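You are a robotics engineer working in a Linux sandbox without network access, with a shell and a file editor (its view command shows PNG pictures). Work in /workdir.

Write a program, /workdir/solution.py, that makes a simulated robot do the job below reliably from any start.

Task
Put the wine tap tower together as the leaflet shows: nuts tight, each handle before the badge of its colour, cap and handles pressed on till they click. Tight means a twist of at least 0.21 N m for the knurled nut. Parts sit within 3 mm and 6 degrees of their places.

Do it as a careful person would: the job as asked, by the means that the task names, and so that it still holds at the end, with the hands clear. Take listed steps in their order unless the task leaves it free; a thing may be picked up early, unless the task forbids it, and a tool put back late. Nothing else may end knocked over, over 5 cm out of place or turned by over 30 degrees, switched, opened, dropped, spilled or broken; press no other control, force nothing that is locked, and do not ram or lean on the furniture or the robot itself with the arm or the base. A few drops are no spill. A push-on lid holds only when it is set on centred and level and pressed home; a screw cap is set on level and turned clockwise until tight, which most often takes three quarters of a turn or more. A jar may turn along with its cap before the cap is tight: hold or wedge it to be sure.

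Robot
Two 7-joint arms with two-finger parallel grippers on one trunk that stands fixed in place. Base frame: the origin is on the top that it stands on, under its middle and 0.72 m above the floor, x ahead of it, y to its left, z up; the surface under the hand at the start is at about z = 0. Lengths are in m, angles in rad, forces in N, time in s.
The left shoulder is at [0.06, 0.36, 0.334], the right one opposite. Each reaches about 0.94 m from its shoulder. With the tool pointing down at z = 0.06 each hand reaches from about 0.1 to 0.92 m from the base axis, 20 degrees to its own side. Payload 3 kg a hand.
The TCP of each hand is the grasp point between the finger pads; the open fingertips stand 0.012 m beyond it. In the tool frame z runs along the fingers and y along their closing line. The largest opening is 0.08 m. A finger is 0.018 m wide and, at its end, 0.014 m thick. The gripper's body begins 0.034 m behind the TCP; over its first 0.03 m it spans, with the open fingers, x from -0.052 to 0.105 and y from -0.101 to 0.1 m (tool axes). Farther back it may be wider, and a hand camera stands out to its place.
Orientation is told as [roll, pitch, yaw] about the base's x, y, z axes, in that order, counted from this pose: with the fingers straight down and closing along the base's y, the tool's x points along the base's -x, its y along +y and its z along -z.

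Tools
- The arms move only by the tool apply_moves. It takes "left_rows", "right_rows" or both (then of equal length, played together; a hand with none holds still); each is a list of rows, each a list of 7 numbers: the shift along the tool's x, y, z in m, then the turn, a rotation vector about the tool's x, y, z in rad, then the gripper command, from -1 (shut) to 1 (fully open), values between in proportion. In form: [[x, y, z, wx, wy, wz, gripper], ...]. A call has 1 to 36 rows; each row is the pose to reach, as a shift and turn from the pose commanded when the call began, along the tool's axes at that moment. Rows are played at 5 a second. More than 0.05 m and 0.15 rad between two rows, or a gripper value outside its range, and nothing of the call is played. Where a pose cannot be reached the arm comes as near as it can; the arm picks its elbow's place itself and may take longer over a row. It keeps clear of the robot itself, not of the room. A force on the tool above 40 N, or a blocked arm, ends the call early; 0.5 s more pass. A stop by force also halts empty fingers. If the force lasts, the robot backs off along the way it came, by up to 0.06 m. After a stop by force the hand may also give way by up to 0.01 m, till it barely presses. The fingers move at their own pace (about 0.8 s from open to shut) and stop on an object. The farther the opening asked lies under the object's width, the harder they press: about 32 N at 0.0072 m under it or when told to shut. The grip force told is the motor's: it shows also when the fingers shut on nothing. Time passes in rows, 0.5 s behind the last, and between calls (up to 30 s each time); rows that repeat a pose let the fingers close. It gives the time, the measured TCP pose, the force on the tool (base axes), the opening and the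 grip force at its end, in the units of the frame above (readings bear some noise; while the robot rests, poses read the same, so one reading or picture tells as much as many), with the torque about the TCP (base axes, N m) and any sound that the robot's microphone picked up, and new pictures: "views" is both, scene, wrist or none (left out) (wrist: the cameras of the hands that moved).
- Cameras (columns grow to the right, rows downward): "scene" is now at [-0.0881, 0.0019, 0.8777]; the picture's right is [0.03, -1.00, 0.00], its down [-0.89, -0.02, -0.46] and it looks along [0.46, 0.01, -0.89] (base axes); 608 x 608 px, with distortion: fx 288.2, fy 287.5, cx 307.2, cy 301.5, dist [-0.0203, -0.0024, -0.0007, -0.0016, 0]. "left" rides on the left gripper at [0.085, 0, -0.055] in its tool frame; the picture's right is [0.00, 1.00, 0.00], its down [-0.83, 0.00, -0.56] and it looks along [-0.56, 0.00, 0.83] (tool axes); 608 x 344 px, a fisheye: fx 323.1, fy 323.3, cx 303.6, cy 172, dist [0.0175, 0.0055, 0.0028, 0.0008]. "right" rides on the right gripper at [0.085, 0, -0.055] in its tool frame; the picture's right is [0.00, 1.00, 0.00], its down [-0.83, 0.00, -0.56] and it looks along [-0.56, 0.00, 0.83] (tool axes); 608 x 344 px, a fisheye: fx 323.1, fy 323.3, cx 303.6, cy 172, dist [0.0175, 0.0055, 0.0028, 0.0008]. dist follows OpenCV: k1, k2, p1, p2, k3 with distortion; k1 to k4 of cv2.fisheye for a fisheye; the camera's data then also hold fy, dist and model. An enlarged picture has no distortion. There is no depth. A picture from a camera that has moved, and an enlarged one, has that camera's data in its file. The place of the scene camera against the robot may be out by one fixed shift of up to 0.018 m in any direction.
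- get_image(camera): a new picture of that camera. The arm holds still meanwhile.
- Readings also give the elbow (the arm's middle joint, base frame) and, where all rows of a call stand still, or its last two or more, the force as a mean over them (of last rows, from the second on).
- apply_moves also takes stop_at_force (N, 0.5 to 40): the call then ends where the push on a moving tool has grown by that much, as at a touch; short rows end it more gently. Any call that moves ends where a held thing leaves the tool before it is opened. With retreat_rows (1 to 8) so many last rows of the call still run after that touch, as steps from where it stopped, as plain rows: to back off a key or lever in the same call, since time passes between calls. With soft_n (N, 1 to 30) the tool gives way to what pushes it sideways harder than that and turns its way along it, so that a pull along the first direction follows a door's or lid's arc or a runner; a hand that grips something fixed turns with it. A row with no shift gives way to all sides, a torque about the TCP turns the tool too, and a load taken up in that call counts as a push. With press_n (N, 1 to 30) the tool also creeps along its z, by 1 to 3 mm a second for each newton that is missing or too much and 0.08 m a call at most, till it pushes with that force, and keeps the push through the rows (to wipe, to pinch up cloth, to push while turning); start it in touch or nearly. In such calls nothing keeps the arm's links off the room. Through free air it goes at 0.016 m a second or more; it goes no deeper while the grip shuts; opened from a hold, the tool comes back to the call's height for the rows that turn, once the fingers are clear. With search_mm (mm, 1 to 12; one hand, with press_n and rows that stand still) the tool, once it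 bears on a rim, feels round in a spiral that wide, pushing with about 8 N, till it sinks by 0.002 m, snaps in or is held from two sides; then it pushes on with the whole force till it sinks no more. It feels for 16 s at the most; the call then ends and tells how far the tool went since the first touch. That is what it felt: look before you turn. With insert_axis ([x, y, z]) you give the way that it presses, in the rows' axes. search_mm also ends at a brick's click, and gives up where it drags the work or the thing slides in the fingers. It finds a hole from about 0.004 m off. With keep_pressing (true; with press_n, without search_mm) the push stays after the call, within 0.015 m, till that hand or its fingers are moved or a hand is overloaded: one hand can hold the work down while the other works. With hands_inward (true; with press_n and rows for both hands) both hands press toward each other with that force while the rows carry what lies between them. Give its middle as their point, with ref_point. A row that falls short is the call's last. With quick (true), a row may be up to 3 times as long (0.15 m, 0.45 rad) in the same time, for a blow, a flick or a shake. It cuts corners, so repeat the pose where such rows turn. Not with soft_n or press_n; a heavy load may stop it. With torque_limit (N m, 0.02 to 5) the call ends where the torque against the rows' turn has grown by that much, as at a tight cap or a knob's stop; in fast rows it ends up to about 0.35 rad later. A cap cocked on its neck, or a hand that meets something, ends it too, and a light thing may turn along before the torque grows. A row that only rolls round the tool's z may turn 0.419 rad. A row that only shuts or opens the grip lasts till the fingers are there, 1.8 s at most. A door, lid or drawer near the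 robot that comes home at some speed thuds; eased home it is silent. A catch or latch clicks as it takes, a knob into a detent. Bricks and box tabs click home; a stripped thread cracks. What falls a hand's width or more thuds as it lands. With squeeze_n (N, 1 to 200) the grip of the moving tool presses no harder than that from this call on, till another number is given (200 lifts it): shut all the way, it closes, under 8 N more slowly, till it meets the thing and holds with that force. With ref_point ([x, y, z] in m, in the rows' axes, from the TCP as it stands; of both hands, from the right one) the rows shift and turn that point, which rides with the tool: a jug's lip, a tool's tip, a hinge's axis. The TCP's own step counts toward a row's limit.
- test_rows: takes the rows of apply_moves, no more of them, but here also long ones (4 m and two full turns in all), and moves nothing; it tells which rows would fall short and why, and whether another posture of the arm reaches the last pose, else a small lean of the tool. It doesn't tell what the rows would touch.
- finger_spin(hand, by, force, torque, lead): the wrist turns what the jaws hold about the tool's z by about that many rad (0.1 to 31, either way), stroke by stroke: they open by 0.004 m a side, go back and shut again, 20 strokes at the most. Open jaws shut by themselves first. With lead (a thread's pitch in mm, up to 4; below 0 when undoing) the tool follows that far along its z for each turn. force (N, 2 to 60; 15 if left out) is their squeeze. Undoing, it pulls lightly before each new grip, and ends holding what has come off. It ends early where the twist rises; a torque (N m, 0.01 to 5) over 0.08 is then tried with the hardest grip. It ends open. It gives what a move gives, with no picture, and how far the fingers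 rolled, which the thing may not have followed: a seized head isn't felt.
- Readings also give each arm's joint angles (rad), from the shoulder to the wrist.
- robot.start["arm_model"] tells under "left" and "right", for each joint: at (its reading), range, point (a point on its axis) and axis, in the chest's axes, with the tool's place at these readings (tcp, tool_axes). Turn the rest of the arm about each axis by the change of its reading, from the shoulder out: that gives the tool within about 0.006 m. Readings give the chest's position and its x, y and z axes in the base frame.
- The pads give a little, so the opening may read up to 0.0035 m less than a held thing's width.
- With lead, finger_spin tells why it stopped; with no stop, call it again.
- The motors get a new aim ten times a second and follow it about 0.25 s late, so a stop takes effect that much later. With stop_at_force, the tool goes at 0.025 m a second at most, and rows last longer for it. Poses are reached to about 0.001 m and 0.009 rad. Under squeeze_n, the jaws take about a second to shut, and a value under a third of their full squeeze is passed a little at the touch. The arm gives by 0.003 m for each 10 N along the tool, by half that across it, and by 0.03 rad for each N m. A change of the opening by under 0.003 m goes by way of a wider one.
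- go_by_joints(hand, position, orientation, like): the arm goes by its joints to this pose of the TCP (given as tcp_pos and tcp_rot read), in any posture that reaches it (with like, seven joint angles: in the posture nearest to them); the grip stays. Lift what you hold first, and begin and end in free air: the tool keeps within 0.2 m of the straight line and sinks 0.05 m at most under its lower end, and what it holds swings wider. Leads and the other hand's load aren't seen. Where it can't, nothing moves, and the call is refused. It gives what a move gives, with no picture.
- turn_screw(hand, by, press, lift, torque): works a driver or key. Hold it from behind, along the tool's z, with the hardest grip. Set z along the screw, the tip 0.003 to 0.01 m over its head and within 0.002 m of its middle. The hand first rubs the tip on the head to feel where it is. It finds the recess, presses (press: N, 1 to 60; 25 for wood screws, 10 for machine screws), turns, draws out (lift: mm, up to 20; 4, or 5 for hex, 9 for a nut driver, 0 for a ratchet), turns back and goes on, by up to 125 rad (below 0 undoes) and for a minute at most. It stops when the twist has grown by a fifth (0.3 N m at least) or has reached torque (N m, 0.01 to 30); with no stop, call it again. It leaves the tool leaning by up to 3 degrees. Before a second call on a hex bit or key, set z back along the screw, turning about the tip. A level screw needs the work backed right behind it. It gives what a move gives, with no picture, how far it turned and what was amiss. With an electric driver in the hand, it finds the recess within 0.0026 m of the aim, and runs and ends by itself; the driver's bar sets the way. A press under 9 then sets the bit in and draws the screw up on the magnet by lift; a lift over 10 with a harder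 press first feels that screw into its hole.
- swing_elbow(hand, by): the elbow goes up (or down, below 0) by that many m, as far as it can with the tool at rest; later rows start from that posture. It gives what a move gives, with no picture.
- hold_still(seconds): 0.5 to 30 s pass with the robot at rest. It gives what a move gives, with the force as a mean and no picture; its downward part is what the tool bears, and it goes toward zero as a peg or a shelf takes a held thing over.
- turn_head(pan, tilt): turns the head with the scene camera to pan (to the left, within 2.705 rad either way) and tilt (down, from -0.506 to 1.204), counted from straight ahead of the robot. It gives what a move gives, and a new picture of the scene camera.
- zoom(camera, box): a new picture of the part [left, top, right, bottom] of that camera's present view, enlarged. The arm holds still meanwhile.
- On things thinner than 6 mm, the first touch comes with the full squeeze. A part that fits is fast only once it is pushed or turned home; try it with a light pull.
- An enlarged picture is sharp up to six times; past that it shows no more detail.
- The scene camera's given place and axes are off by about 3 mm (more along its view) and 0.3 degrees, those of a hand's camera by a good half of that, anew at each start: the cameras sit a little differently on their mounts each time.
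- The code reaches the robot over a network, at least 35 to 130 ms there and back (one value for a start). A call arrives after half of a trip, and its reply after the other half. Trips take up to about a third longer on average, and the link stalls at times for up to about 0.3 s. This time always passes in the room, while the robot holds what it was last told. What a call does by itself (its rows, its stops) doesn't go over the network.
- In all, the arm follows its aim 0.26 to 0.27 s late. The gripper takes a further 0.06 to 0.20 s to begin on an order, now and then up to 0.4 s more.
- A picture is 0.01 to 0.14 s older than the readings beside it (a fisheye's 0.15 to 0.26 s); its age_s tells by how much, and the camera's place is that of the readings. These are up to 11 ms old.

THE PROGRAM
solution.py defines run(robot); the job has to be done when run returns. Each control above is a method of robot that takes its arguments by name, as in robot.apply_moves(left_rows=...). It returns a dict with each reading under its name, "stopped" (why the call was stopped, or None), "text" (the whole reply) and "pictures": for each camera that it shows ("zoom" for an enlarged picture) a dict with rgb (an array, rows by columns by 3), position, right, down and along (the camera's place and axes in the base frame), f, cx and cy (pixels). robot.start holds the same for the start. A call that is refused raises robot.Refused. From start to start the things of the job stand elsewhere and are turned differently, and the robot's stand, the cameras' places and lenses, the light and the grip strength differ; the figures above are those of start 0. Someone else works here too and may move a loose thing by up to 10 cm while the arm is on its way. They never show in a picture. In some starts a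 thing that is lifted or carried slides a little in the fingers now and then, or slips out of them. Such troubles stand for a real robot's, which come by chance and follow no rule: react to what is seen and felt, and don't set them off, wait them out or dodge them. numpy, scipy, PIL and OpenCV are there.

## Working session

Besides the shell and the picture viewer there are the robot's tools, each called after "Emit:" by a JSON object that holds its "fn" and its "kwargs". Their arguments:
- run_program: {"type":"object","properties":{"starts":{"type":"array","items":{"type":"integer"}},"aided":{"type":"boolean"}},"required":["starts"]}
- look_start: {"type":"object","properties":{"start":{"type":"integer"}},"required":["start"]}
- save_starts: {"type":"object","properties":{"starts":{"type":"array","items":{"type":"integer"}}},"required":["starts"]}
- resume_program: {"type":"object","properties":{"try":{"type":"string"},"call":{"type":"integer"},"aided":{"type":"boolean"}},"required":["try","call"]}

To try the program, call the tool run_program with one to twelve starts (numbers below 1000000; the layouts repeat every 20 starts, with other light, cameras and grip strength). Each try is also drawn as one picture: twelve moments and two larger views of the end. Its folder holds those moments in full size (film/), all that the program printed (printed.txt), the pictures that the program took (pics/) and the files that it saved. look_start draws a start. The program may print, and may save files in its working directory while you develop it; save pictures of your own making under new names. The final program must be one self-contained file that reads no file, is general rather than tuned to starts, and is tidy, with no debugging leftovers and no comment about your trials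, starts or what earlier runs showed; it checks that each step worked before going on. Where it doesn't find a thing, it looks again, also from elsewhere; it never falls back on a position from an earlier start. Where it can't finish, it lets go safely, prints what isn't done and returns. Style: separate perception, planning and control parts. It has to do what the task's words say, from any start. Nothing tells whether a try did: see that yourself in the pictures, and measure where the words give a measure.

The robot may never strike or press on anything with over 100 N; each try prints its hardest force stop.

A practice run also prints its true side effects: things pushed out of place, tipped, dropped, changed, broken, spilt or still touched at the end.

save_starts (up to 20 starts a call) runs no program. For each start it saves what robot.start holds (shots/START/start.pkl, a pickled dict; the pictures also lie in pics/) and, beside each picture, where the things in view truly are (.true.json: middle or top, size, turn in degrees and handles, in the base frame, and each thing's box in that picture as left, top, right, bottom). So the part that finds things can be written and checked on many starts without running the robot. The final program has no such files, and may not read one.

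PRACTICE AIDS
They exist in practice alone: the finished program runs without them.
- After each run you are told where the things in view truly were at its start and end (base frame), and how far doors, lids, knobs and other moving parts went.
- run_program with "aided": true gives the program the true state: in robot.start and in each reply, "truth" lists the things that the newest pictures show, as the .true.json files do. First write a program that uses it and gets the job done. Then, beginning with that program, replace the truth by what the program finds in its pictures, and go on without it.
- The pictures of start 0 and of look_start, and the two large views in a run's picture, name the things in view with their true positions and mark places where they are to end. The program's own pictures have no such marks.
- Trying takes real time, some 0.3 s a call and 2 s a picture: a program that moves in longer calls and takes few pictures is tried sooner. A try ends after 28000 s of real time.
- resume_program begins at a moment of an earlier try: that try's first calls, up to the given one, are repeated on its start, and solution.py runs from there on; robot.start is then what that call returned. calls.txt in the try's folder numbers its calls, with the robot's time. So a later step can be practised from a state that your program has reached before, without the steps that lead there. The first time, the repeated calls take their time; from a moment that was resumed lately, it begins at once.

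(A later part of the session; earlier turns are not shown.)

```bash
cd /workdir && cat src/c_find.py
```

```text
# ======================================================================================
# Perception: finding the things
# ======================================================================================

FIXED = 1e-6        # the doubt of a number that is known
SEEN = 0.62         # the rating from which a part counts as found


def find_tower(view):
    """The tower, as a round opening with a row of four taps before it, or None."""
    rims = sweep(view, Body(TAP, TAP_HEIGHT * UP), 0.55)
    best, chosen = 0.0, None
    for column in sweep(view, Body(COLUMN, COLUMN_HEIGHT * UP), 0.5)[:5] if len(rims) >= 4 else ():
        for yaw in span(math.pi / 2, 0.02):
            places = column.foot + grid([-COLUMN_SETBACK], TAP_SPACING * (1.5 - np.arange(4)), [0]) @ turn(yaw * UP).T
            taps = [min(rims, key=lambda rim: level_gap(rim.foot, place)) for place in places]
            merit = column.score + sum(tap.score for tap in taps)
            if merit > best and all(level_gap(tap.foot, place) < 0.009 for tap, place in zip(taps, places)):
                best, chosen = merit, Tower(taps, column, [])
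    if chosen is None:
        return None
    badge = grid([BADGE_SETBACK], span(0.028, 0.004), BADGE_HEIGHT - TAP_HEIGHT + span(0.01, 0.002)) @ chosen.axes.T
    shares = np.array([[view.look_up(view.colour(colour), view.pixel(tap.foot + badge)).mean() for colour in COLOURS]
                       for tap in chosen.taps])
    taps, colours = linear_sum_assignment(shares, maximize=True)
    chosen.colours = [COLOURS[colour] for colour in colours]
    return chosen if np.sort(shares[taps, colours])[1] > 0.2 else None


def headings(count, tilt):
    angles = np.arange(count) * 2 * math.pi / count
    return circle(math.sin(tilt), math.cos(tilt), angles)


def tilted(body, axis):
    """The body turned about its middle."""
    return replace(body, foot=body.middle - axis * body.kind.shape.height / 2, axis=axis)


def attitudes(kind, fallen):
    """The ways in which a part may rest on a tray."""
    upright = Body(kind, TRAY_HEIGHT * UP, sunk=kind.sunk)
    others = [tilted(replace(upright, sunk=0.0), axis) for tilt, count in kind.rests if fallen for axis in headings(count, tilt)]
    return [upright] + [body.moved((TRAY_HEIGHT - lowest(body)) * UP) for body in others]


def lowest(body):
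    return body.place(body.kind.shape.skin)[:, 2].min()


def candidates(view, kinds, fallen, least, traces=None):
    found = []
    for kind in kinds:
        found += apart([body for model in attitudes(kind, fallen) for body in sweep(view, model, least, traces)])[:8]
    return sorted(found, key=lambda body: -body.score)


def poses_like(body, fallen):
    """The part as it is thought to rest. A fallen one, and any washer, may just as well lean some other way."""
    if body.kind is WASHER and body.tilt < 0.7:
        return [tilted(body, axis) for axis in (UP.copy(), body.axis, *headings(8, 0.5))]
    if not fallen:
        return [body]
    if body.kind.shape.height > 0.05 and body.tilt > 0.1:
        across = unit(np.cross(UP, body.axis))
        return [tilted(body, swung(body.axis, across, angle)) for angle in span(0.45, 0.15)]
    return [body] + [tilted(body, axis) for axis in headings(6, 0.004 / body.kind.shape.radius) @ frame_along(body.axis).T]


def fit_resting(starts, views, shifts, step, reaches):
    """The resting part, looked for at these shifts from each start. Upright is taken to be a little likelier than leaning."""
    def merit(fit):
        return fit.score + 0.015 * (fit.tilt < 0.1)

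    starts = [best_shift(start, views, shifts, step) for start in starts]
    fits = [refine(start, views, [0.003] * 3 + [0.15 if start.tilt > 0.9 else 0.05 if start.tilt > 0.1 else 0.01] * 3, reaches=reaches)
            for start in sorted(starts, key=merit)[-4:]]
    fit = max(fits, key=merit)
    if fit.kind is WASHER and fit.axis[2] < 0:
        fit = tilted(fit, -fit.axis)
    return tilted(fit, UP.copy()) if fit.tilt < 0.12 else fit


def locate(body, views, fallen):
    """Height and attitude of a part that the first of the pictures shows."""
    sight = views[0].eye - body.middle
    shifts = grid(span(0.002, 0.001), span(0.002, 0.001), [0])[:, None] + np.arange(-0.012, 0.024, 0.0015)[:, None] * sight / sight[2]
    fit = fit_resting(poses_like(body, fallen), views, shifts.reshape(-1, 3), 0.001, (0.002, 0.001, 0.0005))
    return tilted(fit, UP.copy()) if fit.kind is WASHER and fit.tilt < 0.4 else fit


def find_parts(views, kinds, fallen, traces=None):
    """The loose parts that two pictures from different places show."""
    found = []
    for pair in (views, views[::-1]):
        for guess in candidates(pair[0], kinds, fallen, 0.45, traces):
            if not any(body.score > 0.85 and same_thing(guess, body) and guess.score < body.score - 0.1 for body in found):
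                body = locate(guess, pair, fallen)
                shares = [view.coloured(body) for view in views]
                if body.score > 0.4 and lowest(body) > -0.004:
                    found.append(replace(body, score=body.score + 0.1 * np.mean(shares)))
                    found[-1].shares = shares
    return apart(found)


def find_again(body, view):
    """The part in a close picture, if it is still within a few millimetres of where it was; else None."""
    sight = unit(view.eye - body.middle)
    for depth in (0.002, 0.01):
        moved = [best_shift(body.moved(nearer * sight), [view], grid(span(0.008, 0.0007), span(0.008, 0.0007), [0]), 0.0007)
                 for nearer in span(depth, 0.002)]
        fits = [fit_resting(poses_like(start, False), [view], grid(span(0.002, 0.0005), span(0.002, 0.0005), [0]), 0.0005, (0.0008, 0.0005, 0.0003, 0.0003))
                for start in sorted(moved, key=lambda start: -start.score)[:3]]
        fit = max(fits, key=lambda fit: fit.score)
        if fit.score > 0.8:
            break
    return fit if fit.score > 0.55 and view.coloured(fit) > 0.3 else None


def find_mounted(body, view):
    """The part on the tower, in its place or stuck above it."""
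    shifts = grid(span(0.0007, 0.0007), span(0.0007, 0.0007), span(0.003, 0.0005))
    starts = [best_shift(body.moved(rise * UP), [view], shifts, 0.0005) for rise in np.arange(0, 0.045, 0.006)]
    if body.kind is LEVER:
        fits = [refine(start, [view], [0.0004, 0.0004, 0.001, 0.03, 0.03, FIXED], pivot=start.foot) for start in starts]
    else:
        fits = [refine(start, [view], [0.0004, 0.0004, 0.002, 0.01, 0.01, FIXED], reaches=(0.0006, 0.0004, 0.0003)) for start in starts]
    return max(fits, key=lambda fit: fit.score - 3 * abs(fit.foot[2] - body.foot[2]))


def in_place(seen, wanted):
    return np.linalg.norm(seen.foot - wanted.foot) < 0.0022 and seen.tilt < 0.08


def find_in_hand(body, view, position, axes, bias):
    """The held part. It may have slid down or, which is less likely by the bias, have turned between the pads."""
    expected = len(view.outline(body)[0])
    level = np.stack([np.cross(axes[:, 1], UP), axes[:, 1], UP], axis=1)

    def merit(fit):
        evidence = fit.score * min(1.0, len(view.outline(fit)[0]) / (0.85 * expected + 1))
        return (evidence + 0.2 * view.coloured(fit) - 0.4 * view.spill(fit) - 0.15 * math.acos(min(1.0, fit.axis @ body.axis))
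                - 5 * np.linalg.norm(fit.at(body.kind.grip_height) - body.at(body.kind.grip_height)))

    def best(starts, *spans):
        return max((best_shift(start, [view], grid(*spans) @ level.T, 0.0005) for start in starts), key=merit)

    fine = span(0.0006, 0.0003)
    slid = best((body.moved(-drop * UP) for drop in np.arange(-0.006, 0.025, 0.001)), fine, fine, span(0.0005, 0.00025))
    if slid.score + bias > 0.8:
        return slid
    turned = best((start.moved(np.zeros(3), turn(angle * axes[:, 1]), position) for angle in span(0.6, 0.04) for start in (body, slid)),
                  span(0.002, 0.0004), fine[::2], span(0.003, 0.0005))
    return turned if merit(turned) > merit(slid) + bias / 3 else slid


def behind_fingers(position, axes, opening):
    """A function that tells which points the fingers hide from an eye."""
    low, high = (corners[:3] for corners in hand_blocks(opening))
    low, high = np.concatenate([low, low * [1, -1, 1]]), np.concatenate([high, high * [1, -1, 1]])
    low, high = np.minimum(low, high) - 0.0006, np.maximum(low, high) + 0.0006

    def screen(eye, points):
        start, rays = (eye - position) @ axes, (points - eye) @ axes + 1e-12
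        one, other = (low - start) / rays[:, None], (high - start) / rays[:, None]
        enter, leave = np.minimum(one, other).max(axis=2), np.maximum(one, other).min(axis=2)
        return ((enter < leave) & (enter < 1) & (leave > 0)).any(axis=1)
    return screen


class Cameras:
    """Takes enlarged pictures of places, and keeps the errors of the cameras' mounts."""

    def __init__(self, link, arms):
        self.link, self.arms = link, arms
        self.errors = {name: np.zeros(6) for name in ("scene", *arms)}
        self.lenses = {}
        for name in self.errors:
            self.note(name, link.robot.start["pictures"][name])

    def carrier(self, name):
        return (self.arms[name].position, self.arms[name].axes) if name in self.arms else (np.zeros(3), np.eye(3))

    def note(self, name, picture):
        position, axes = self.carrier(name)
        self.lenses[name] = (picture, (picture["position"] - position) @ axes,
                             axes.T @ np.stack([picture["right"], picture["down"], picture["along"]], axis=1))

    def turn_head(self, pan, tilt):
        self.note("scene", self.link.call("turn_head", pan=pan, tilt=tilt)["pictures"]["scene"])

    def view(self, name, target, radius, known=()):
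        """A picture of what lies within that radius of the target. known: bodies that may hide some of it."""
        picture, mount, mount_axes = self.lenses[name]
        position, axes = self.carrier(name)
        x, y, z = (target - position - axes @ mount) @ axes @ mount_axes
        fisheye, off = picture.get("model") == "fisheye", math.hypot(x, y) + 1e-9
        stretch = math.atan2(off, z) / off if fisheye else 1 / max(z, 0.05)
        size = np.array(picture["rgb"].shape[1::-1])
        half = int(np.clip(picture["f"] * radius / math.hypot(off, z) * (1 if fisheye else 1.1), 40, size.min() // 2))
        middle = np.clip(np.array([picture["cx"], picture["cy"]]) + picture["f"] * stretch * np.array([x, y]), half, size - half)
        box = [int(edge) for edge in (*(middle - half), *(middle + half))]
        screens = [body.hides for body in known]
        if name in self.arms:
            screens.append(behind_fingers(position, axes, self.arms[name].width))
        return View(self.link.call("zoom", camera=name, box=box)["pictures"]["zoom"], self.errors[name], screens)
```

```bash
cd /workdir && cat src/d_plan.py
```

```text
# ======================================================================================
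# Planning
# ======================================================================================

def tube(start, end, radius, spacing=0.006):
    length = np.linalg.norm(end - start)
    profile = np.array([(0, 0), (radius, 0), (radius, length), (0, length)])
    return start + skin(profile, spacing) @ frame_along(unit(end - start)).T


def ball(middle, radius):
    angles = np.linspace(0, math.pi, 9)
    return middle + skin(radius * np.stack([np.sin(angles), -np.cos(angles)], axis=1), 0.02)


def block(origin, axes, low, high, spacing=0.006):
    lines = [np.linspace(a, b, math.ceil((b - a) / spacing) + 1) for a, b in zip(low, high)]
    return origin + grid(*lines) @ axes.T


class World:
    """What is known of the room: the points of all fixed things, the loose parts and the mounted ones."""

    GIVE = 0.003        # flat supports count as this much lower, since the fingertips must come close to them

    def __init__(self, reaches, head):
        self.robot = [tube(reach.shoulder * [1, 1, 0], reach.shoulder, 0.085, 0.015) for reach in reaches.values()]
        self.robot.append(tube(np.zeros(3), head + 0.08 * UP, 0.06, 0.02))
        self.shoulders = {hand: ball(reach.shoulder, 0.125) for hand, reach in reaches.items()}
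        self.resting = {hand: reach.skin_at_rest() for hand, reach in reaches.items()}
        self.tower, self.holders, self.loose, self.mounted = [], [], [], []

    def set_tower(self, tower):
        axes, self.tower = tower.axes, []
        back, left = axes[:, 0], axes[:, 1]
        for tap in tower.taps:
            rim = tap.foot
            self.tower += [tube(rim - 0.015 * UP, rim, 0.011, 0.004), tube(rim - 0.05 * UP, rim - 0.012 * UP, 0.015),
                           tube(rim - 0.027 * UP, rim - 0.027 * UP + 0.07 * back, 0.016),
                           block(rim, axes, (-0.041, -0.008, -0.078), (-0.024, 0.008, -0.035)),
                           block(rim, axes, (-0.030, -0.008, -0.050), (-0.010, 0.008, -0.028)),
                           block(rim, axes, (0.052, -0.037, -0.012), (0.060, 0.037, 0.025))]
        top = tower.column.foot
        base, bar = top * [1, 1, 0], top - 0.054 * UP
        self.tower += [tube(base, top, 0.038, 0.008), tube(bar - 0.176 * left, bar + 0.176 * left, 0.034, 0.008),
                       tube(base, base + 0.005 * UP, 0.056, 0.008),
                       block(base, axes, (-0.222, -0.182, 0.018 - self.GIVE), (-0.060, 0.182, 0.018 - self.GIVE), 0.008)]

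    def add_holders(self, tower):
        """The trays, which are where the parts stand in them. Behind the levers the leaflet leans back on its stand."""
        standing = [part for part in self.loose if part.tilt < 0.1]
        levers = [part.foot * [1, 1, 0] for part in standing if part.kind is LEVER]
        handles = [part.foot * [1, 1, 0] for part in standing if part.kind.shape is HANDLE_SHAPE]
        plate = TRAY_HEIGHT - self.GIVE
        axes = row_axes(levers, tower.axes)
        for spot in levers:
            peg = spot - 0.080 * axes[:, 0]
            self.holders += [block(spot, axes, (-0.104, -0.026, plate), (0.024, 0.026, plate)),
                             block(spot, axes, (-0.015, -0.026, 0.016), (0.015, 0.026, 0.022), 0.005),
                             tube(peg + TRAY_HEIGHT * UP, peg + (0.016 - self.GIVE / 2) * UP, 0.0078, 0.003),
                             tube(peg + 0.016 * UP, peg + 0.024 * UP, 0.004, 0.003)]
        if levers:
            slope = turn(0.53 * axes[:, 1]) @ axes
            self.holders.append(block(np.mean(levers, axis=0) + 0.036 * axes[:, 0], slope, (0, -0.2, 0), (0, 0.3, 0.3), 0.012))
        axes = row_axes(handles, tower.axes)
        for spot in handles:
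            self.holders += [block(spot, axes, (-0.104, -0.026, plate), (0.124, 0.026, plate)),
                             tube(spot + TRAY_HEIGHT * UP, spot + 0.022 * UP, 0.012, 0.004)]
        self.holders += [tube(part.foot, part.foot + 0.009 * UP, 0.041) for part in standing if part.kind is CAP]

    def obstacles(self, hand=None, without=None):
        """All points but those of one body; if they are for a hand, also its own shoulder and the other arm at rest."""
        bodies = [body.place(body.kind.shape.skin) for body in self.loose + self.mounted if body is not without]
        arms = [self.shoulders[name] if name == hand else self.resting[name] for name in self.resting if hand]
        return cKDTree(np.concatenate(self.robot + self.tower + self.holders + bodies + arms))


def row_axes(spots, usual):
    """Back, left and up of a row of holders."""
    if len(spots) < 2:
        return usual
    left = np.linalg.svd(np.array(spots) - np.mean(spots, axis=0))[2][0]
    left = left * np.sign(left @ usual[:, 1])
    return np.stack([np.cross(left, UP), left, UP], axis=1)


def to_hand(body, position, axes):
    return replace(body, foot=(body.foot - position) @ axes, axis=body.axis @ axes, sunk=0.0)


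def from_hand(load, position, axes):
    return replace(load, foot=position + axes @ load.foot, axis=axes @ load.axis)


def placing_pose(load, foot, yaw, axis=UP):
    """The pose of the hand in which its load has its foot there and lies along that axis."""
    lean = math.atan2(load.axis[0], -load.axis[2])
    pose = np.array([0, 0, 0, yaw, lean + math.atan2(axis[0] * math.cos(yaw) + axis[1] * math.sin(yaw), axis[2])])
    return shifted(pose, foot - tool_axes(pose) @ load.foot)


def between(start, end, step, angle=0.13):
    """Poses from start (left out) to end, no farther apart than that."""
    change = offset(end, start)
    count = max(1, math.ceil(np.linalg.norm(change[:3]) / step), math.ceil(np.linalg.norm(change[3:]) / angle))
    return list(np.linspace(start, start + change, count + 1)[1:])


AMPLE = 0.04            # more room than this is not measured
BENCH = 0.605           # the arms keep within this of the robot's middle, as a wall may stand beside the bench
YAWS = span(3.0, 0.2)
CORNERS = grid([0, 1], [0, 1], [0, 1])[:, None]


def hand_room(position, axes, opening, obstacles, load=None):
    """The least distance of the hand and its load from the obstacles, the table and the sides of the bench."""
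    low, high = hand_blocks(opening)
    corners = low + CORNERS * (high - low)
    corners = position + np.concatenate([corners, corners * [1, -1, 1]]) @ axes.T
    gap = min(AMPLE, corners[..., 2].min() + World.GIVE, BENCH - np.abs(corners[..., 1]).max())
    local = (obstacles.data - position) @ axes
    local = local[(np.abs(local[:, 1]) < 0.146) & (np.abs(local[:, 0] - 0.02) < 0.13) & (np.abs(local[:, 2] + 0.035) < 0.155)]
    if not len(local):
        return gap
    if load is not None:
        heights = (local - load.middle) @ load.axis
        radii = np.linalg.norm(local - load.middle - heights[:, None] * load.axis, axis=1)
        gap = min(gap, np.hypot(np.maximum(np.abs(heights) - load.kind.shape.height / 2, 0),
                                np.maximum(radii - load.kind.shape.radius, 0)).min())
    local[:, 1] = np.abs(local[:, 1])
    outside = np.maximum(np.maximum(low[:, None] - local, local - high[:, None]), 0)
    return min(gap, math.sqrt(np.einsum("bnk,bnk->bn", outside, outside).min()))


def room_at(poses, opening, obstacles):
    return min(hand_room(pose[:3], tool_axes(pose), opening, obstacles) for pose in poses)


@dataclass(eq=False)
class Stance:
    """A pose of the hand with the joint angles in which the arm takes it, and how ill they suit the arm."""
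    pose: np.ndarray
    joints: np.ndarray
    strain: float = 0.0


class Reach:
    """The build of one arm. Each joint turns the axis of the joint before it into that of the joint after it."""

    UPPER_ARM, FOREARM, ELBOW, WRIST, HAND = 0.316, 0.384, 0.0825, 0.088, 0.207
    SWINGS = span(1.2, 0.075)       # of the wrist round the hand's axis, from the side that faces the shoulder
    RADII = np.array([0.062, 0.062, 0.063, 0.06, 0.05, 0.047, 0.06, 0.056, 0.054, 0.05, 0.05])

    def __init__(self, model, chest):
        self.shoulder = np.array(model["point"][1]) + chest
        self.limits = np.array(model["range"])
        self.mirror = math.copysign(1, model["axis"][0][2])
        self.senses = np.where(np.arange(7) % 2, 1, self.mirror)
        self.rest = self.unswung(np.array([*(self.shoulder + [0.42, 0, 0.46]), 0.0, -0.7]))

    def postures(self, pose):
        """The joint angles for a pose, one row for each swing; not numbers where there are none."""
        _, across, along = tool_axes(pose).T
        end = pose[:3] - self.HAND * along
        wrist = swung(unit(np.cross(along, self.shoulder - end)), along, self.SWINGS[:, None])
        aside = np.cross(wrist, along)
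        back = self.shoulder - end - self.WRIST * aside
        stretch, back = np.sqrt(dot(back, back)), unit(back)

        def splay(bone, other):
            """The angle between a bone and the line from shoulder to wrist."""
            cosine = (stretch ** 2 + bone ** 2 - other ** 2) / (2 * stretch * math.hypot(bone, self.ELBOW))
            return np.arccos(cosine) + math.atan2(self.ELBOW, bone)

        with np.errstate(invalid="ignore"):
            up, out = -dot(back, along), dot(back, aside)
            bend = np.arctan2(out, up) - np.arccos(np.cos(splay(self.FOREARM, self.UPPER_ARM)) / np.hypot(up, out))
            forearm = swung(along, wrist, -bend)
            elbow = unit(np.cross(forearm, back))
            upper_arm = swung(-back, elbow, -splay(self.UPPER_ARM, self.FOREARM))
        shoulder = unit(np.cross(UP, upper_arm) + 1e-6 * elbow)
        shoulder *= np.sign(dot(shoulder, elbow))
        axes = np.stack(np.broadcast_arrays([0, 1, 0], UP, shoulder, upper_arm, elbow, forearm, wrist, along, across), axis=1)
        before, own, after = axes[:, :-2], axes[:, 1:-1], axes[:, 2:]
        angles = np.arctan2(dot(np.cross(before, after), own), dot(before, after))[..., 0] * self.senses
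        middle = self.limits.mean(axis=1)
        return middle + wrapped(angles - middle)

    def unswung(self, pose):
        return Stance(pose, self.postures(pose)[len(self.SWINGS) // 2])

    def build(self, joints):
        """For each row of joint angles: the tool's place, its axes, and the middles of balls that cover the arm."""
        axes = [np.array([0.0, 1.0, 0.0]), UP]
        for angle in (joints * self.senses).T:
            axes.append(swung(axes[-2], axes[-1], angle[:, None]))
        upper_arm, elbow_axis, forearm, wrist_axis, along, across = axes[3:]
        elbow = self.shoulder + self.UPPER_ARM * upper_arm + self.ELBOW * np.cross(elbow_axis, upper_arm)
        wrist = elbow + self.FOREARM * forearm - self.ELBOW * np.cross(elbow_axis, forearm)
        end = wrist - self.WRIST * np.cross(wrist_axis, along)
        bulge = self.mirror * wrist_axis
        balls = [elbow + 0.055 * elbow_axis, elbow - 0.055 * elbow_axis, wrist - 0.30 * forearm, wrist - 0.22 * forearm,
                 wrist - 0.16 * forearm + 0.06 * bulge, wrist - 0.08 * forearm + 0.08 * bulge, wrist + 0.07 * bulge, wrist,
                 end, end - 0.04 * along, end + 0.06 * along]
        return end + self.HAND * along, np.stack([np.cross(across, along), across, along], axis=-1), np.stack(balls, axis=1)

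    def skin_at_rest(self):
        """Points all over shoulder, arm and hand, with some margin."""
        position, axes, balls = (each[0] for each in self.build(self.rest.joints[None]))
        return np.concatenate([tube(self.shoulder - [0, 0.135, 0], self.shoulder + [0, 0.135, 0], 0.065, 0.015),
                               tube(self.shoulder, balls[:2].mean(axis=0), 0.08, 0.02), *map(ball, balls, self.RADII + 0.02),
                               block(position, axes, (-0.07, -0.12, -0.15), (0.125, 0.12, 0.025), 0.025)])

    def arm_room(self, balls, obstacles):
        gaps = np.minimum(balls[..., 2], BENCH - np.abs(balls[..., 1]))
        gaps = np.minimum(gaps, obstacles.query(balls, distance_upper_bound=AMPLE + self.RADII.max())[0])
        return np.minimum((gaps - self.RADII).min(axis=1), AMPLE)

    def slack(self, joints):
        return np.minimum(joints - self.limits[:, 0], self.limits[:, 1] - joints).min(axis=-1)

    def stances(self, poses, obstacles):
        """The stances for the first pose from which the arm can go on to the others, the easiest first."""
        postures = np.array([self.postures(pose) for pose in poses])
        slack = self.slack(postures).min(axis=0)
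        swings, postures, slack = self.SWINGS[slack > 0.04], postures[:, slack > 0.04], slack[slack > 0.04]
        if not len(swings):
            return []
        room = np.min([self.arm_room(self.build(joints)[2], obstacles) for joints in postures], axis=0)
        strains = (0.4 * np.abs(swings) + 0.15 * np.abs(postures[0, :, 2]) + 3 * np.maximum(0.16 - slack, 0)
                   + 25 * np.maximum(0.025 - room, 0))
        return [Stance(poses[0], postures[0, index], strains[index]) for index in np.argsort(strains) if room[index] > 0.005]

    def stance_like(self, pose, other):
        """The stance for a pose that differs least from the other one, or None."""
        postures = self.postures(pose)
        postures = postures[self.slack(postures) > 0.04]
        return Stance(pose, postures[np.linalg.norm(postures - other.joints, axis=1).argmin()]) if len(postures) else None


class Router:
    """Finds a way aside, up, across and down, on each leg of which all joints turn evenly."""

    LEAST_HEIGHT = 0.17     # of the hand on its way across: over any part that stands on the table
    ASIDE = [np.zeros(5)] + [np.array([*(distance * heading), 0, pitch]) for distance, pitch in ((0, 0.3), (0.035, 0), (0.07, 0), (0.07, 0.3))
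                             for heading in headings(8 if distance else 1, math.pi / 2)]

    def __init__(self, reach, opening, obstacles, load=None):
        self.reach, self.opening, self.obstacles, self.load = reach, opening, obstacles, load
        self.known, self.ends = {}, []
        self.barred = []    # stances that the arm did not get to

    def rooms(self, joints):
        """The tool's place and the room round arm, hand and load, for each row of joint angles in turn."""
        for angles, position, axes, balls in zip(joints, *self.reach.build(joints)):
            key = angles.round(4).tobytes()
                self.known[key] = min(self.reach.arm_room(balls[None], self.obstacles)[0],
                                      hand_room(position, axes, self.opening, self.obstacles, self.load))
            yield position, self.known[key]

    def free(self, start, end, margin):
        """Whether a leg keeps that margin; near the ends of the way it need only be no worse off than they are."""
        if any(np.abs(end.joints - stance.joints).max() < 0.12 for stance in self.barred):
            return False
        count = math.ceil(max(np.linalg.norm(end.pose[:3] - start.pose[:3]) / 0.012, np.abs(end.joints - start.joints).max() / 0.06))
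        floor = min(start.pose[2], end.pose[2]) - 0.035
        for position, room in self.rooms(np.linspace(start.joints, end.joints, count + 1)[1:]):
            near_ends = min(there - 0.0015 + 0.15 * np.linalg.norm(position - place) for place, there in self.ends)
            if position[2] < floor or room < min(margin, max(near_ends, 1e-4 if self.ends[0][1] > 0.001 else near_ends)):
                return False
        return True

    def climb(self, end, height, margin):
        if end.pose[2] >= height:
            return [end]
        for shift in self.ASIDE:
            way = [end]
            for pose in [end.pose + shift] * bool(shift.any()) + [shifted(end.pose + shift, (height - end.pose[2]) * UP)]:
                way.append(self.reach.stance_like(pose, way[-1]))
                if way[-1] is None or not self.free(*way[-2:], margin):
                    break
            else:
                return way
        return None

    def route(self, start, goal):
        """The stances that lead from start (left out) to goal, or None."""
        self.ends = list(self.rooms(np.array([start.joints, goal.joints])))
        if self.ends[1][1] <= 0 or goal in self.barred:
            return None
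        for margin in (0.02, 0.012, 0.006):
            for height in np.arange(np.clip(min(start.pose[2], goal.pose[2]), self.LEAST_HEIGHT, 0.45), 0.5, 0.04):
                up = self.climb(start, height, margin)
                down = up and self.climb(goal, height, margin)
                if down and self.free(up[-1], down[-1], margin):
                    return up[1:] + down[::-1]
        return None


@dataclass
class Seat:
    """Where a part belongs: the place of its foot, the middle of the rim or tip that it meets first, and how deep it is hidden."""
    kind: Kind
    foot: np.ndarray
    mouth: np.ndarray
    sunk: float = 0.0

    @property
    def body(self):
        return Body(self.kind, self.foot, sunk=self.sunk)

    def way_in(self, load, yaw):
        """Poses of the hand with its load well over the mouth, close over it, just past it, and home."""
        feet = self.mouth + 0.028 * UP, self.mouth + 0.005 * UP, self.mouth - (self.kind.bore + 0.003) * UP, self.foot
        return [placing_pose(load, foot, yaw) for foot in feet]

    def catches(self, part):
        """Whether the part is so far in, or on, that it stays there when it is let go."""
        return part.foot[2] + self.kind.bore < self.mouth[2] - 0.010

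    def holds(self, part):
        return part.foot[2] > self.foot[2] - 0.005 and level_gap(part.foot, self.foot) < 0.01


@dataclass
class Grasp:
    """How a hand takes a part: at that pose, coming from the one above it."""
    part: Body
    pose: np.ndarray
    above: np.ndarray
    cost: float
    hand: str = ""
    stance: Stance = None       # in which the arm stood above the part

    @property
    def load(self):
        return to_hand(self.part, self.pose[:3], tool_axes(self.pose))

    def resembles(self, other):
        change = offset(self.pose, other.pose)
        return self.hand == other.hand and np.linalg.norm(change[:3]) < 0.015 and np.linalg.norm(change[3:] * [1, 2]) < 0.5


def opening_for(kind):
    return kind.grip_width + (0.0075 if kind in (WASHER, NUT) else 0.011)


def grasp_pose(part, yaw, pitch):
    """The pads go round the part's grip, but their tips stay above what it rests on."""
    pose = np.array([*part.at(part.kind.grip_height), yaw, pitch])
    pose[:3] -= 0.002 * tool_axes(pose)[:, 2]
    tips = pose[2] - 0.012 * math.cos(pitch) - 0.009 * abs(math.sin(pitch))
    pose[2] += max(0.0, lowest(part) + 0.001 - tips)
    return pose


def grasps(part, obstacles):
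    """The ways in which a hand has room to take the part."""
    opening, top = opening_for(part.kind), part.place(part.kind.shape.skin)[:, 2].max()
    heading = math.atan2(part.axis[1], part.axis[0])
    yaws = YAWS if part.tilt < 0.1 else wrapped(heading + (np.array([[0], [math.pi]]) + span(0.3, 0.1)).ravel())
    for yaw, pitch in grid(yaws, np.arange(-4, 8) / 10):
        pose = grasp_pose(part, yaw, pitch)
        grasp = Grasp(part, pose, shifted(pose, max(0.036, top + 0.026 - pose[2]) * UP), 0.0)
        axis = grasp.load.axis
        lean, skew = math.atan2(axis[0], -axis[2]), abs(axis[1])
        if skew < 0.16 and abs(lean) < 1.25 and room_at([pose], opening, obstacles) > 0.0008:
            room = room_at([pose, *between(pose, grasp.above, 0.012)], opening, obstacles)
            grasp.cost = (abs(lean - 0.15) + 0.3 * abs(pitch) + 0.15 * abs(yaw) + 4 * skew + 250 * max(0.0, 0.004 - room)
                          + 40 * max(0.0, 0.010 - room))
            if room > 0.0008:
                yield grasp


def easiest_first(options, reaches, world):
    """The grasps that their arms can reach, each with its stance. An arm's strain is only worked out where it may matter."""
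    obstacles = {hand: world.obstacles(hand) for hand in reaches}
    queue = [(option.cost, index, None) for index, option in enumerate(options)]
    heapq.heapify(queue)
    while queue:
        cost, index, stance = heapq.heappop(queue)
        option = options[index]
        if stance is not None:
            yield option, stance
        else:
            for stance in reaches[option.hand].stances([option.above, option.pose], obstacles[option.hand])[:1]:
                heapq.heappush(queue, (cost + stance.strain, index, stance))


def seat_stances(load, seat, reach, obstacles, near):
    """The stances over the seat from which the hand can put its load in and let go; the best first, and yaws near that one."""
    options = []
    for yaw in [near, *YAWS]:
        way = seat.way_in(load, yaw)
        room = room_at(way, opening_for(seat.kind), obstacles)
        for stance in reach.stances([way[0], way[-1]], obstacles)[:1] if room > 0.0008 else ():
            options.append((stance.strain + 0.1 * abs(wrapped(yaw - near)) + 0.1 * abs(yaw) + 100 * max(0.0, 0.008 - room), stance))
    return [stance for _, stance in sorted(options, key=lambda option: option[0])]


def stroke_range(place, opening, reach, obstacles):
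    """The yaw from which the upright hand is free to turn clockwise farthest there, and how far."""
    roll = reach.unswung(np.array([*place, 0.0, 0.0])).joints[6]
    sweeps, run = [], []
    for angle in np.arange(reach.limits[6, 0] + 0.3, reach.limits[6, 1] - 0.3, 0.1)[::int(reach.mirror)]:
        yaw = wrapped(reach.mirror * (roll - angle))
        free = room_at([np.array([*place, yaw, 0.0])], opening, obstacles) > 0.004
        run = [*run[-29:], yaw] if free else []
        if len(run) > 5:
            sweeps.append((len(run), -abs(run[len(run) // 2]), run[0]))
    if not sweeps:
        raise Trouble("there is no room to turn the nut")
    length, _, first = max(sweeps)
    return first, 0.1 * (length - 1)


def vantages(target, obstacles, mount):
    """Poses from which the hand's camera looks down on the target."""
    for distance, height in ((0.07, 0.41), (0.13, 0.41), (0.2, 0.38)):
        for heading in headings(8, math.pi / 2)[[2, 6, 0, 4, 1, 7, 3, 5]]:
            eye = target * [1, 1, 0] + distance * heading + height * UP
            pose = np.array([0, 0, 0, 0, 0.47 + math.atan2(eye[0] - target[0], height)])
            pose[:3] = eye - tool_axes(pose) @ mount
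            sight = np.linspace(eye, target + 0.25 * (eye - target), 30)
            if room_at([pose], 0.08, obstacles) > 0.02 and obstacles.query(sight)[0].min() > 0.012:
                yield pose
```

```bash
cd /workdir && cat src/e_ctrl.py; cat dev/hook.py
```

```text
# ======================================================================================
# Control
# ======================================================================================

class Dropped(Exception):
    """A part has left the fingers."""

    def __init__(self, part):
        super().__init__(f"the {part.kind.name} slipped out of the fingers")
        self.part = part


class Link:
    """Calls the robot, and keeps its latest readings and what it has heard."""

    def __init__(self, robot):
        self.robot, self.readings, self.sounds = robot, dict(robot.start), []

    def call(self, name, **arguments):
        try:
            reply = getattr(self.robot, name)(**arguments)
        except self.robot.Refused as refusal:
            raise Trouble(f"{name} was refused: {refusal}") from refusal
        self.readings.update(reply)
        self.sounds += [line for line in reply.get("text", "").splitlines() if line.startswith("heard")]
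        return reply


class Arm:
    """One arm with its gripper. load is the part that it holds, in the tool's axes."""

    SHUT = 0.0
    DOWNWARD = np.diag([-1.0, 1.0, -1.0])       # the tool's axes from which the robot counts its turns

    def __init__(self, link, name):
        self.link, self.name = link, name
        start = link.robot.start
        self.reach = Reach(start["arm_model"][name], np.array(start["chest position"]))
        self.opening, self.load = self.width, None

    def reading(self, what):
        return self.link.readings[f"{self.name}_{what}"]

    @property
    def position(self):
        return np.array(self.reading("tcp_pos"))

    @property
    def axes(self):
        return Rotation.from_euler("xyz", self.reading("tcp_rot")).as_matrix() @ self.DOWNWARD

    @property
    def pose(self):
        axes = self.axes
        return np.array([*self.position, math.atan2(-axes[0, 1], axes[1, 1]), math.atan2(axes[2, 0], -axes[2, 2])])

    @property
    def stance(self):
        return Stance(self.pose, np.array(self.reading("joint angles")))

    @property
    def width(self):
        return self.reading("width")

    @property
    def carried(self):
        return from_hand(self.load, self.position, self.axes)

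    def order(self, name, **arguments):
        """One call that moves this arm. Returns why it was stopped, if it was."""
        stopped = self.link.call(name, **arguments)["stopped"] or ""
        if "left the tool" in stopped:
            self.link.call("hold_still", seconds=1.5)
        if self.load is not None and self.width < self.load.kind.grip_width / 2:
            lost, self.load = self.carried, None
            raise Dropped(lost)
        return stopped

    def go_by_joints(self, stance):
        angles = Rotation.from_matrix(tool_axes(stance.pose) @ self.DOWNWARD).as_euler("xyz")
        return self.order("go_by_joints", hand=self.name, position=stance.pose[:3].tolist(), orientation=angles.tolist(),
                          like=stance.joints.tolist())

    def travel(self, route):
        """Goes from stance to stance. Returns the one that it could not get to, if any; it then stands in the one before."""
        for stance in route:
            before = self.stance
            try:
                stopped = self.go_by_joints(stance)
            except Trouble:
                return stance
            if "left the tool" in stopped:
                stopped = self.go_by_joints(stance)
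            if stopped or np.linalg.norm(self.position - stance.pose[:3]) > 0.01:
                self.go_by_joints(before)
                return stance
        return None

    def rows(self, poses):
        position, axes = self.position, self.axes
        turns = Rotation.from_matrix([axes.T @ tool_axes(pose) for pose in poses]).as_rotvec()
        return [[*((pose[:3] - position) @ axes).tolist(), *vector.tolist(), self.grip_command()] for pose, vector in zip(poses, turns)]

    def grip_command(self):
        return float(np.clip(self.opening / 0.04 - 1, -1, 1))

    def play(self, rows, **options):
        return self.order("apply_moves", **{f"{self.name}_rows": rows}, views="none", **options)

    def hold(self, count=1, **options):
        return self.play([[0.0] * 6 + [self.grip_command()]] * count, **options)

    def set_fingers(self, opening, **options):
        if opening != self.opening or options:
            self.opening = opening
            self.hold(**options)

    def move(self, goal):
        """Goes a short, straight way through free air."""
        stopped = self.play(self.rows(between(self.pose, goal, 0.012)))
        if np.linalg.norm(self.position - goal[:3]) > 0.012:
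            raise Trouble(f"the {self.name} hand did not get through: {stopped or 'it fell short'}")

    def settle(self, pose, tolerance=0.0005):
        """Comes to a nearby pose as exactly as the joints allow."""
        for _ in range(5):
            miss = offset(self.pose, pose)
            if math.hypot(*miss[:2]) < tolerance and abs(miss[2]) < 2 * tolerance and np.abs(miss[3:]).max() < 0.012:
                return
            self.move(pose)

    def feel(self, goals, step=0.003, force=3.0):
        """Creeps through the poses until the tool meets something. Returns whether it did."""
        poses = [pose for a, b in zip([self.pose, *goals], goals) for pose in between(a, b, step)]
        return any(self.play(self.rows(poses[first:first + 36]), stop_at_force=force) for first in range(0, len(poses), 36))

    def press(self, force, **options):
        self.hold(4, press_n=force, insert_axis=(-UP @ self.axes).tolist(), **options)

    def can_reach(self, goal):
        reply = self.link.call("test_rows", **{f"{self.name}_rows": self.rows(between(self.pose, goal, 0.012))})
        return "would fall short" not in reply["text"]

    def roll(self, angle, step, **options):
        """Turns the upright tool clockwise, following a thread. Returns how far, and whether the twist stopped it."""
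        halfway = self.pose[3] - angle / 2
        angles = np.linspace(0, angle, math.ceil(abs(angle) / step) + 1)[1:].tolist()
        stopped = self.play([[0.0, 0.0, THREAD_LEAD * turned / (2 * math.pi), 0.0, 0.0, turned, self.grip_command()] for turned in angles],
                            **options)
        return angle / 2 + wrapped(halfway - self.pose[3]), "torque" in stopped




# ---- dev hook
import time as _time, pickle as _pickle, traceback as _tb
np.set_printoptions(precision=4, suppress=True, linewidth=200)
LIMIT=1800
_S = dict(n=0, link=None, job=None, log=[])
def _p(*a):
    l=_S['link']; print(f"[{_S['n']:4d} {l.readings['clock'] if l else 0:6.1f}]", *a)
def _mm(v): return np.round(np.asarray(v)*1000,1).tolist()
def _truth(body):
    tr=_S['link'].readings.get('truth') or []
    c=[t for t in tr if body.kind.name.split()[-1] in t['name']]
    if not c: return ''
    t=min(c,key=lambda t:np.linalg.norm(np.array(t['centre'])-body.middle))
    return f" | err {_mm(body.middle-t['centre'])} ttilt {t.get('tilt')}"
def _b(body): return 'None' if body is None else f"{body.kind.name} {_mm(body.middle)} tilt {math.degrees(body.tilt):.1f} sc {body.score:.2f}"+_truth(body)
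def _draw(v,bodies,tag):
    im=v.rgb.copy()
    for b,col in zip(bodies,[(0,255,255)]*99 if tag in('survey',) else [(255,0,0),(0,255,255)]):
        if b is None: continue
        pts,n=v.outline(b)
        for u in v.pixel(pts): cv2.circle(im,tuple(int(round(x*8)) for x in u),8,col,-1,cv2.LINE_AA,3)
    cv2.imwrite(f"d{_S['n']:04d}_{tag}.jpg",im[...,::-1])
def _wrap(owner,name,after=None,before=None):
    f=getattr(owner,name) if not isinstance(owner,dict) else owner[name]
    def g(*a,**k):
        if before: before(*a,**k)
        t=_time.process_time(); r=f(*a,**k)
        if after: after(r,_time.process_time()-t,*a,**k)
        return r
    if isinstance(owner,dict): owner[name]=g
    else: setattr(owner,name,g)
def _call_after(r,dt,link,name,**k):
    _S['n']+=1;_S['link']=link
    if r.get('clock',0)>LIMIT: raise SystemExit
    for l in r.get('text','').splitlines():
        if l.startswith('heard') or 'out of reach' in l or (l.startswith('stopped') and 'by as much' not in l and 'torque grew' not in l and 'it sank' not in l): _p('   >',l[:170])
_wrap(Link,'call',_call_after)
def _save(tag,*a):
    def flat(x):
        if isinstance(x,Body): return ('B',x.kind.name,x.foot,x.axis,x.sunk,x.score)
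        if isinstance(x,View):
            arm=_S['job'].active
            return ('V',cv2.imencode('.png',x.rgb)[1],x.focus,x.centre,x.eye,x.axes,arm.position,arm.axes,arm.width)
        if isinstance(x,list): return [flat(y) for y in x]
        return x
    _pickle.dump([flat(x) for x in a]+[_S['link'].readings.get('truth')],open(f"k{_S['n']:04d}_{tag}.pkl",'wb'))
G=globals()
_wrap(G,'calibrate',lambda r,dt,*a:_p('calib',_mm(r[0]),_mm(r[1].foot)))
_wrap(G,'find_again',lambda r,dt,b,v:(_p('  again',_b(r),'moved',r and _mm(r.middle-b.middle)),_draw(v,[b,r],'again'),_save('again',b,v,r)))
_wrap(G,'find_mounted',lambda r,dt,b,v:(_p('  mounted',_b(r),'d',_mm(r.foot-b.foot)),_draw(v,[b,r],'mounted'),_save('mounted',b,v,r)))
_wrap(G,'find_in_hand',lambda r,dt,b,v,p,ax,bias:(_p('  inhand',_b(r),'d',_mm(r.foot-b.foot)),_draw(v,[b,r],'inhand'),_save('inhand',b,v,r)))
def _fp(r,dt,views,kinds,fallen):
    if kinds: _draw(views[0],r,'survey'); _save('survey'+'F'*fallen,list(views),list(r))
_wrap(G,'find_parts',_fp)
def _sv(r,dt,job,spot,fallen=()):
    _p('survey',_mm(spot),f'{dt:.1f}s')
    for b in job.world.loose:
        if level_gap(b.middle,spot)<0.2: _p('     ',_b(b))
_wrap(Job,'survey',_sv)
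_wrap(Job,'choose',lambda r,dt,job,seat:_p('choose',r.hand,r.part.kind.name,np.round(r.pose,3),f'cost {r.cost:.2f} {dt:.1f}s'))
_wrap(Job,'measure_tower',lambda r,dt,job:_p('tower',[_mm(t.foot) for t in job.tower.taps],_mm(job.tower.column.foot),job.tower.colours))
def _feel(r,dt,arm,goals,**k):
    if r or arm.load is not None and k.get('force',3)<5: _p('  feel',r,'tcp',_mm(arm.position),'foot',arm.load and _mm(arm.carried.foot),'F',arm.reading('contact_force'),'w',arm.width)
_wrap(Arm,'feel',_feel)
_wrap(Arm,'press',lambda r,dt,arm,f,**k:_p('  press',f,k,'foot',arm.load and _mm(arm.carried.foot),'F',arm.reading('contact_force')))
def _roll(r,dt,arm,a,s,torque_limit=None):
    t=torque_limit
    if t is None: return
    _S['turned']=_S.get('turned',0)+r[0]
    if r[1] or s<0.1: _p(f"  roll {r[0]:.2f} {r[1]} lim {t:.2f} total {_S['turned']:.1f} T {arm.reading('wrist_torque')[2]}",[(t['centre'][2],t['yaw']) for t in arm.link.readings.get('truth') or [] if 'nut' in t['name'] and level_gap(t['centre'],arm.position)<0.02])
_wrap(Arm,'roll',_roll)
_wrap(G,'stroke_range',lambda r,dt,*a:(_S.update(turned=0),_p('  strokes',np.round(r,2))))
_wrap(Job,'__init__',lambda r,dt,job,robot:_S.update(job=job,link=job.link))
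_rows=Arm.rows
def _rows2(arm,poses): _S['goal']=poses[-1]; _S['np']=len(poses); return _rows(arm,poses)
Arm.rows=_rows2
def _play_before(arm,rows,**k): _S['t0']=arm.link.readings['clock']
def _play_after(r,dt,arm,rows,**k):
    g=_S.pop('goal',None)
    if g is None and _S.get('missed') is not None: _p('     then',_mm(offset(arm.pose,_S['missed'])[:3]))
    _S['missed']=None
    if g is not None and not r:
        m=offset(arm.pose,g); T=arm.link.readings['clock']-_S['t0']
        if np.linalg.norm(m[:3])>0.007 or np.linalg.norm(m[3:])>0.03: _S['missed']=g; _p('   miss',arm.name,_mm(m[:3]),np.round(m[3:],3),'goal',np.round(g,3),f'rows {len(rows)} T {T:.1f}',np.round(arm.reading('joint angles'),2))
_wrap(Arm,'play',_play_after,_play_before)
_wrap(Arm,'can_reach',lambda r,dt,*a:_S.pop('goal',None))
def _gbj(r,dt,arm,st):
    j=np.array(arm.reading('joint angles'))
    if r or np.abs(j-st.joints).max()>0.25: _p('   gbj',arm.name,r,np.round(st.pose,3),np.round(st.joints,2),np.round(j,2))
_wrap(Arm,'go_by_joints',_gbj)
_wrap(Arm,'travel',lambda r,dt,arm,route:r and _p('   barred',arm.name,np.round(r.pose,3),np.round(r.joints,2),'from',np.round(arm.pose,3),np.round(arm.stance.joints,2)))
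def _ra(r,dt,job,arm,stances):
    if not r or dt>5: _p('   reach_any',arm.name,r,len(stances),f'{dt:.1f}s',stances and np.round(stances[0].pose,3))
_wrap(Job,'reach_any',_ra)
_run=run
def run(robot):
    try: _run(robot)
    except SystemExit: pass
    except Exception: print(''.join(l for l in _tb.format_exc().splitlines(True) if '~~' not in l and '^^' not in l and 'in g' not in l and '_time.process' not in l)[-1200:])
    _p('END cpu',round(_time.process_time()))
    print('\n'*400,' '*3000)
```

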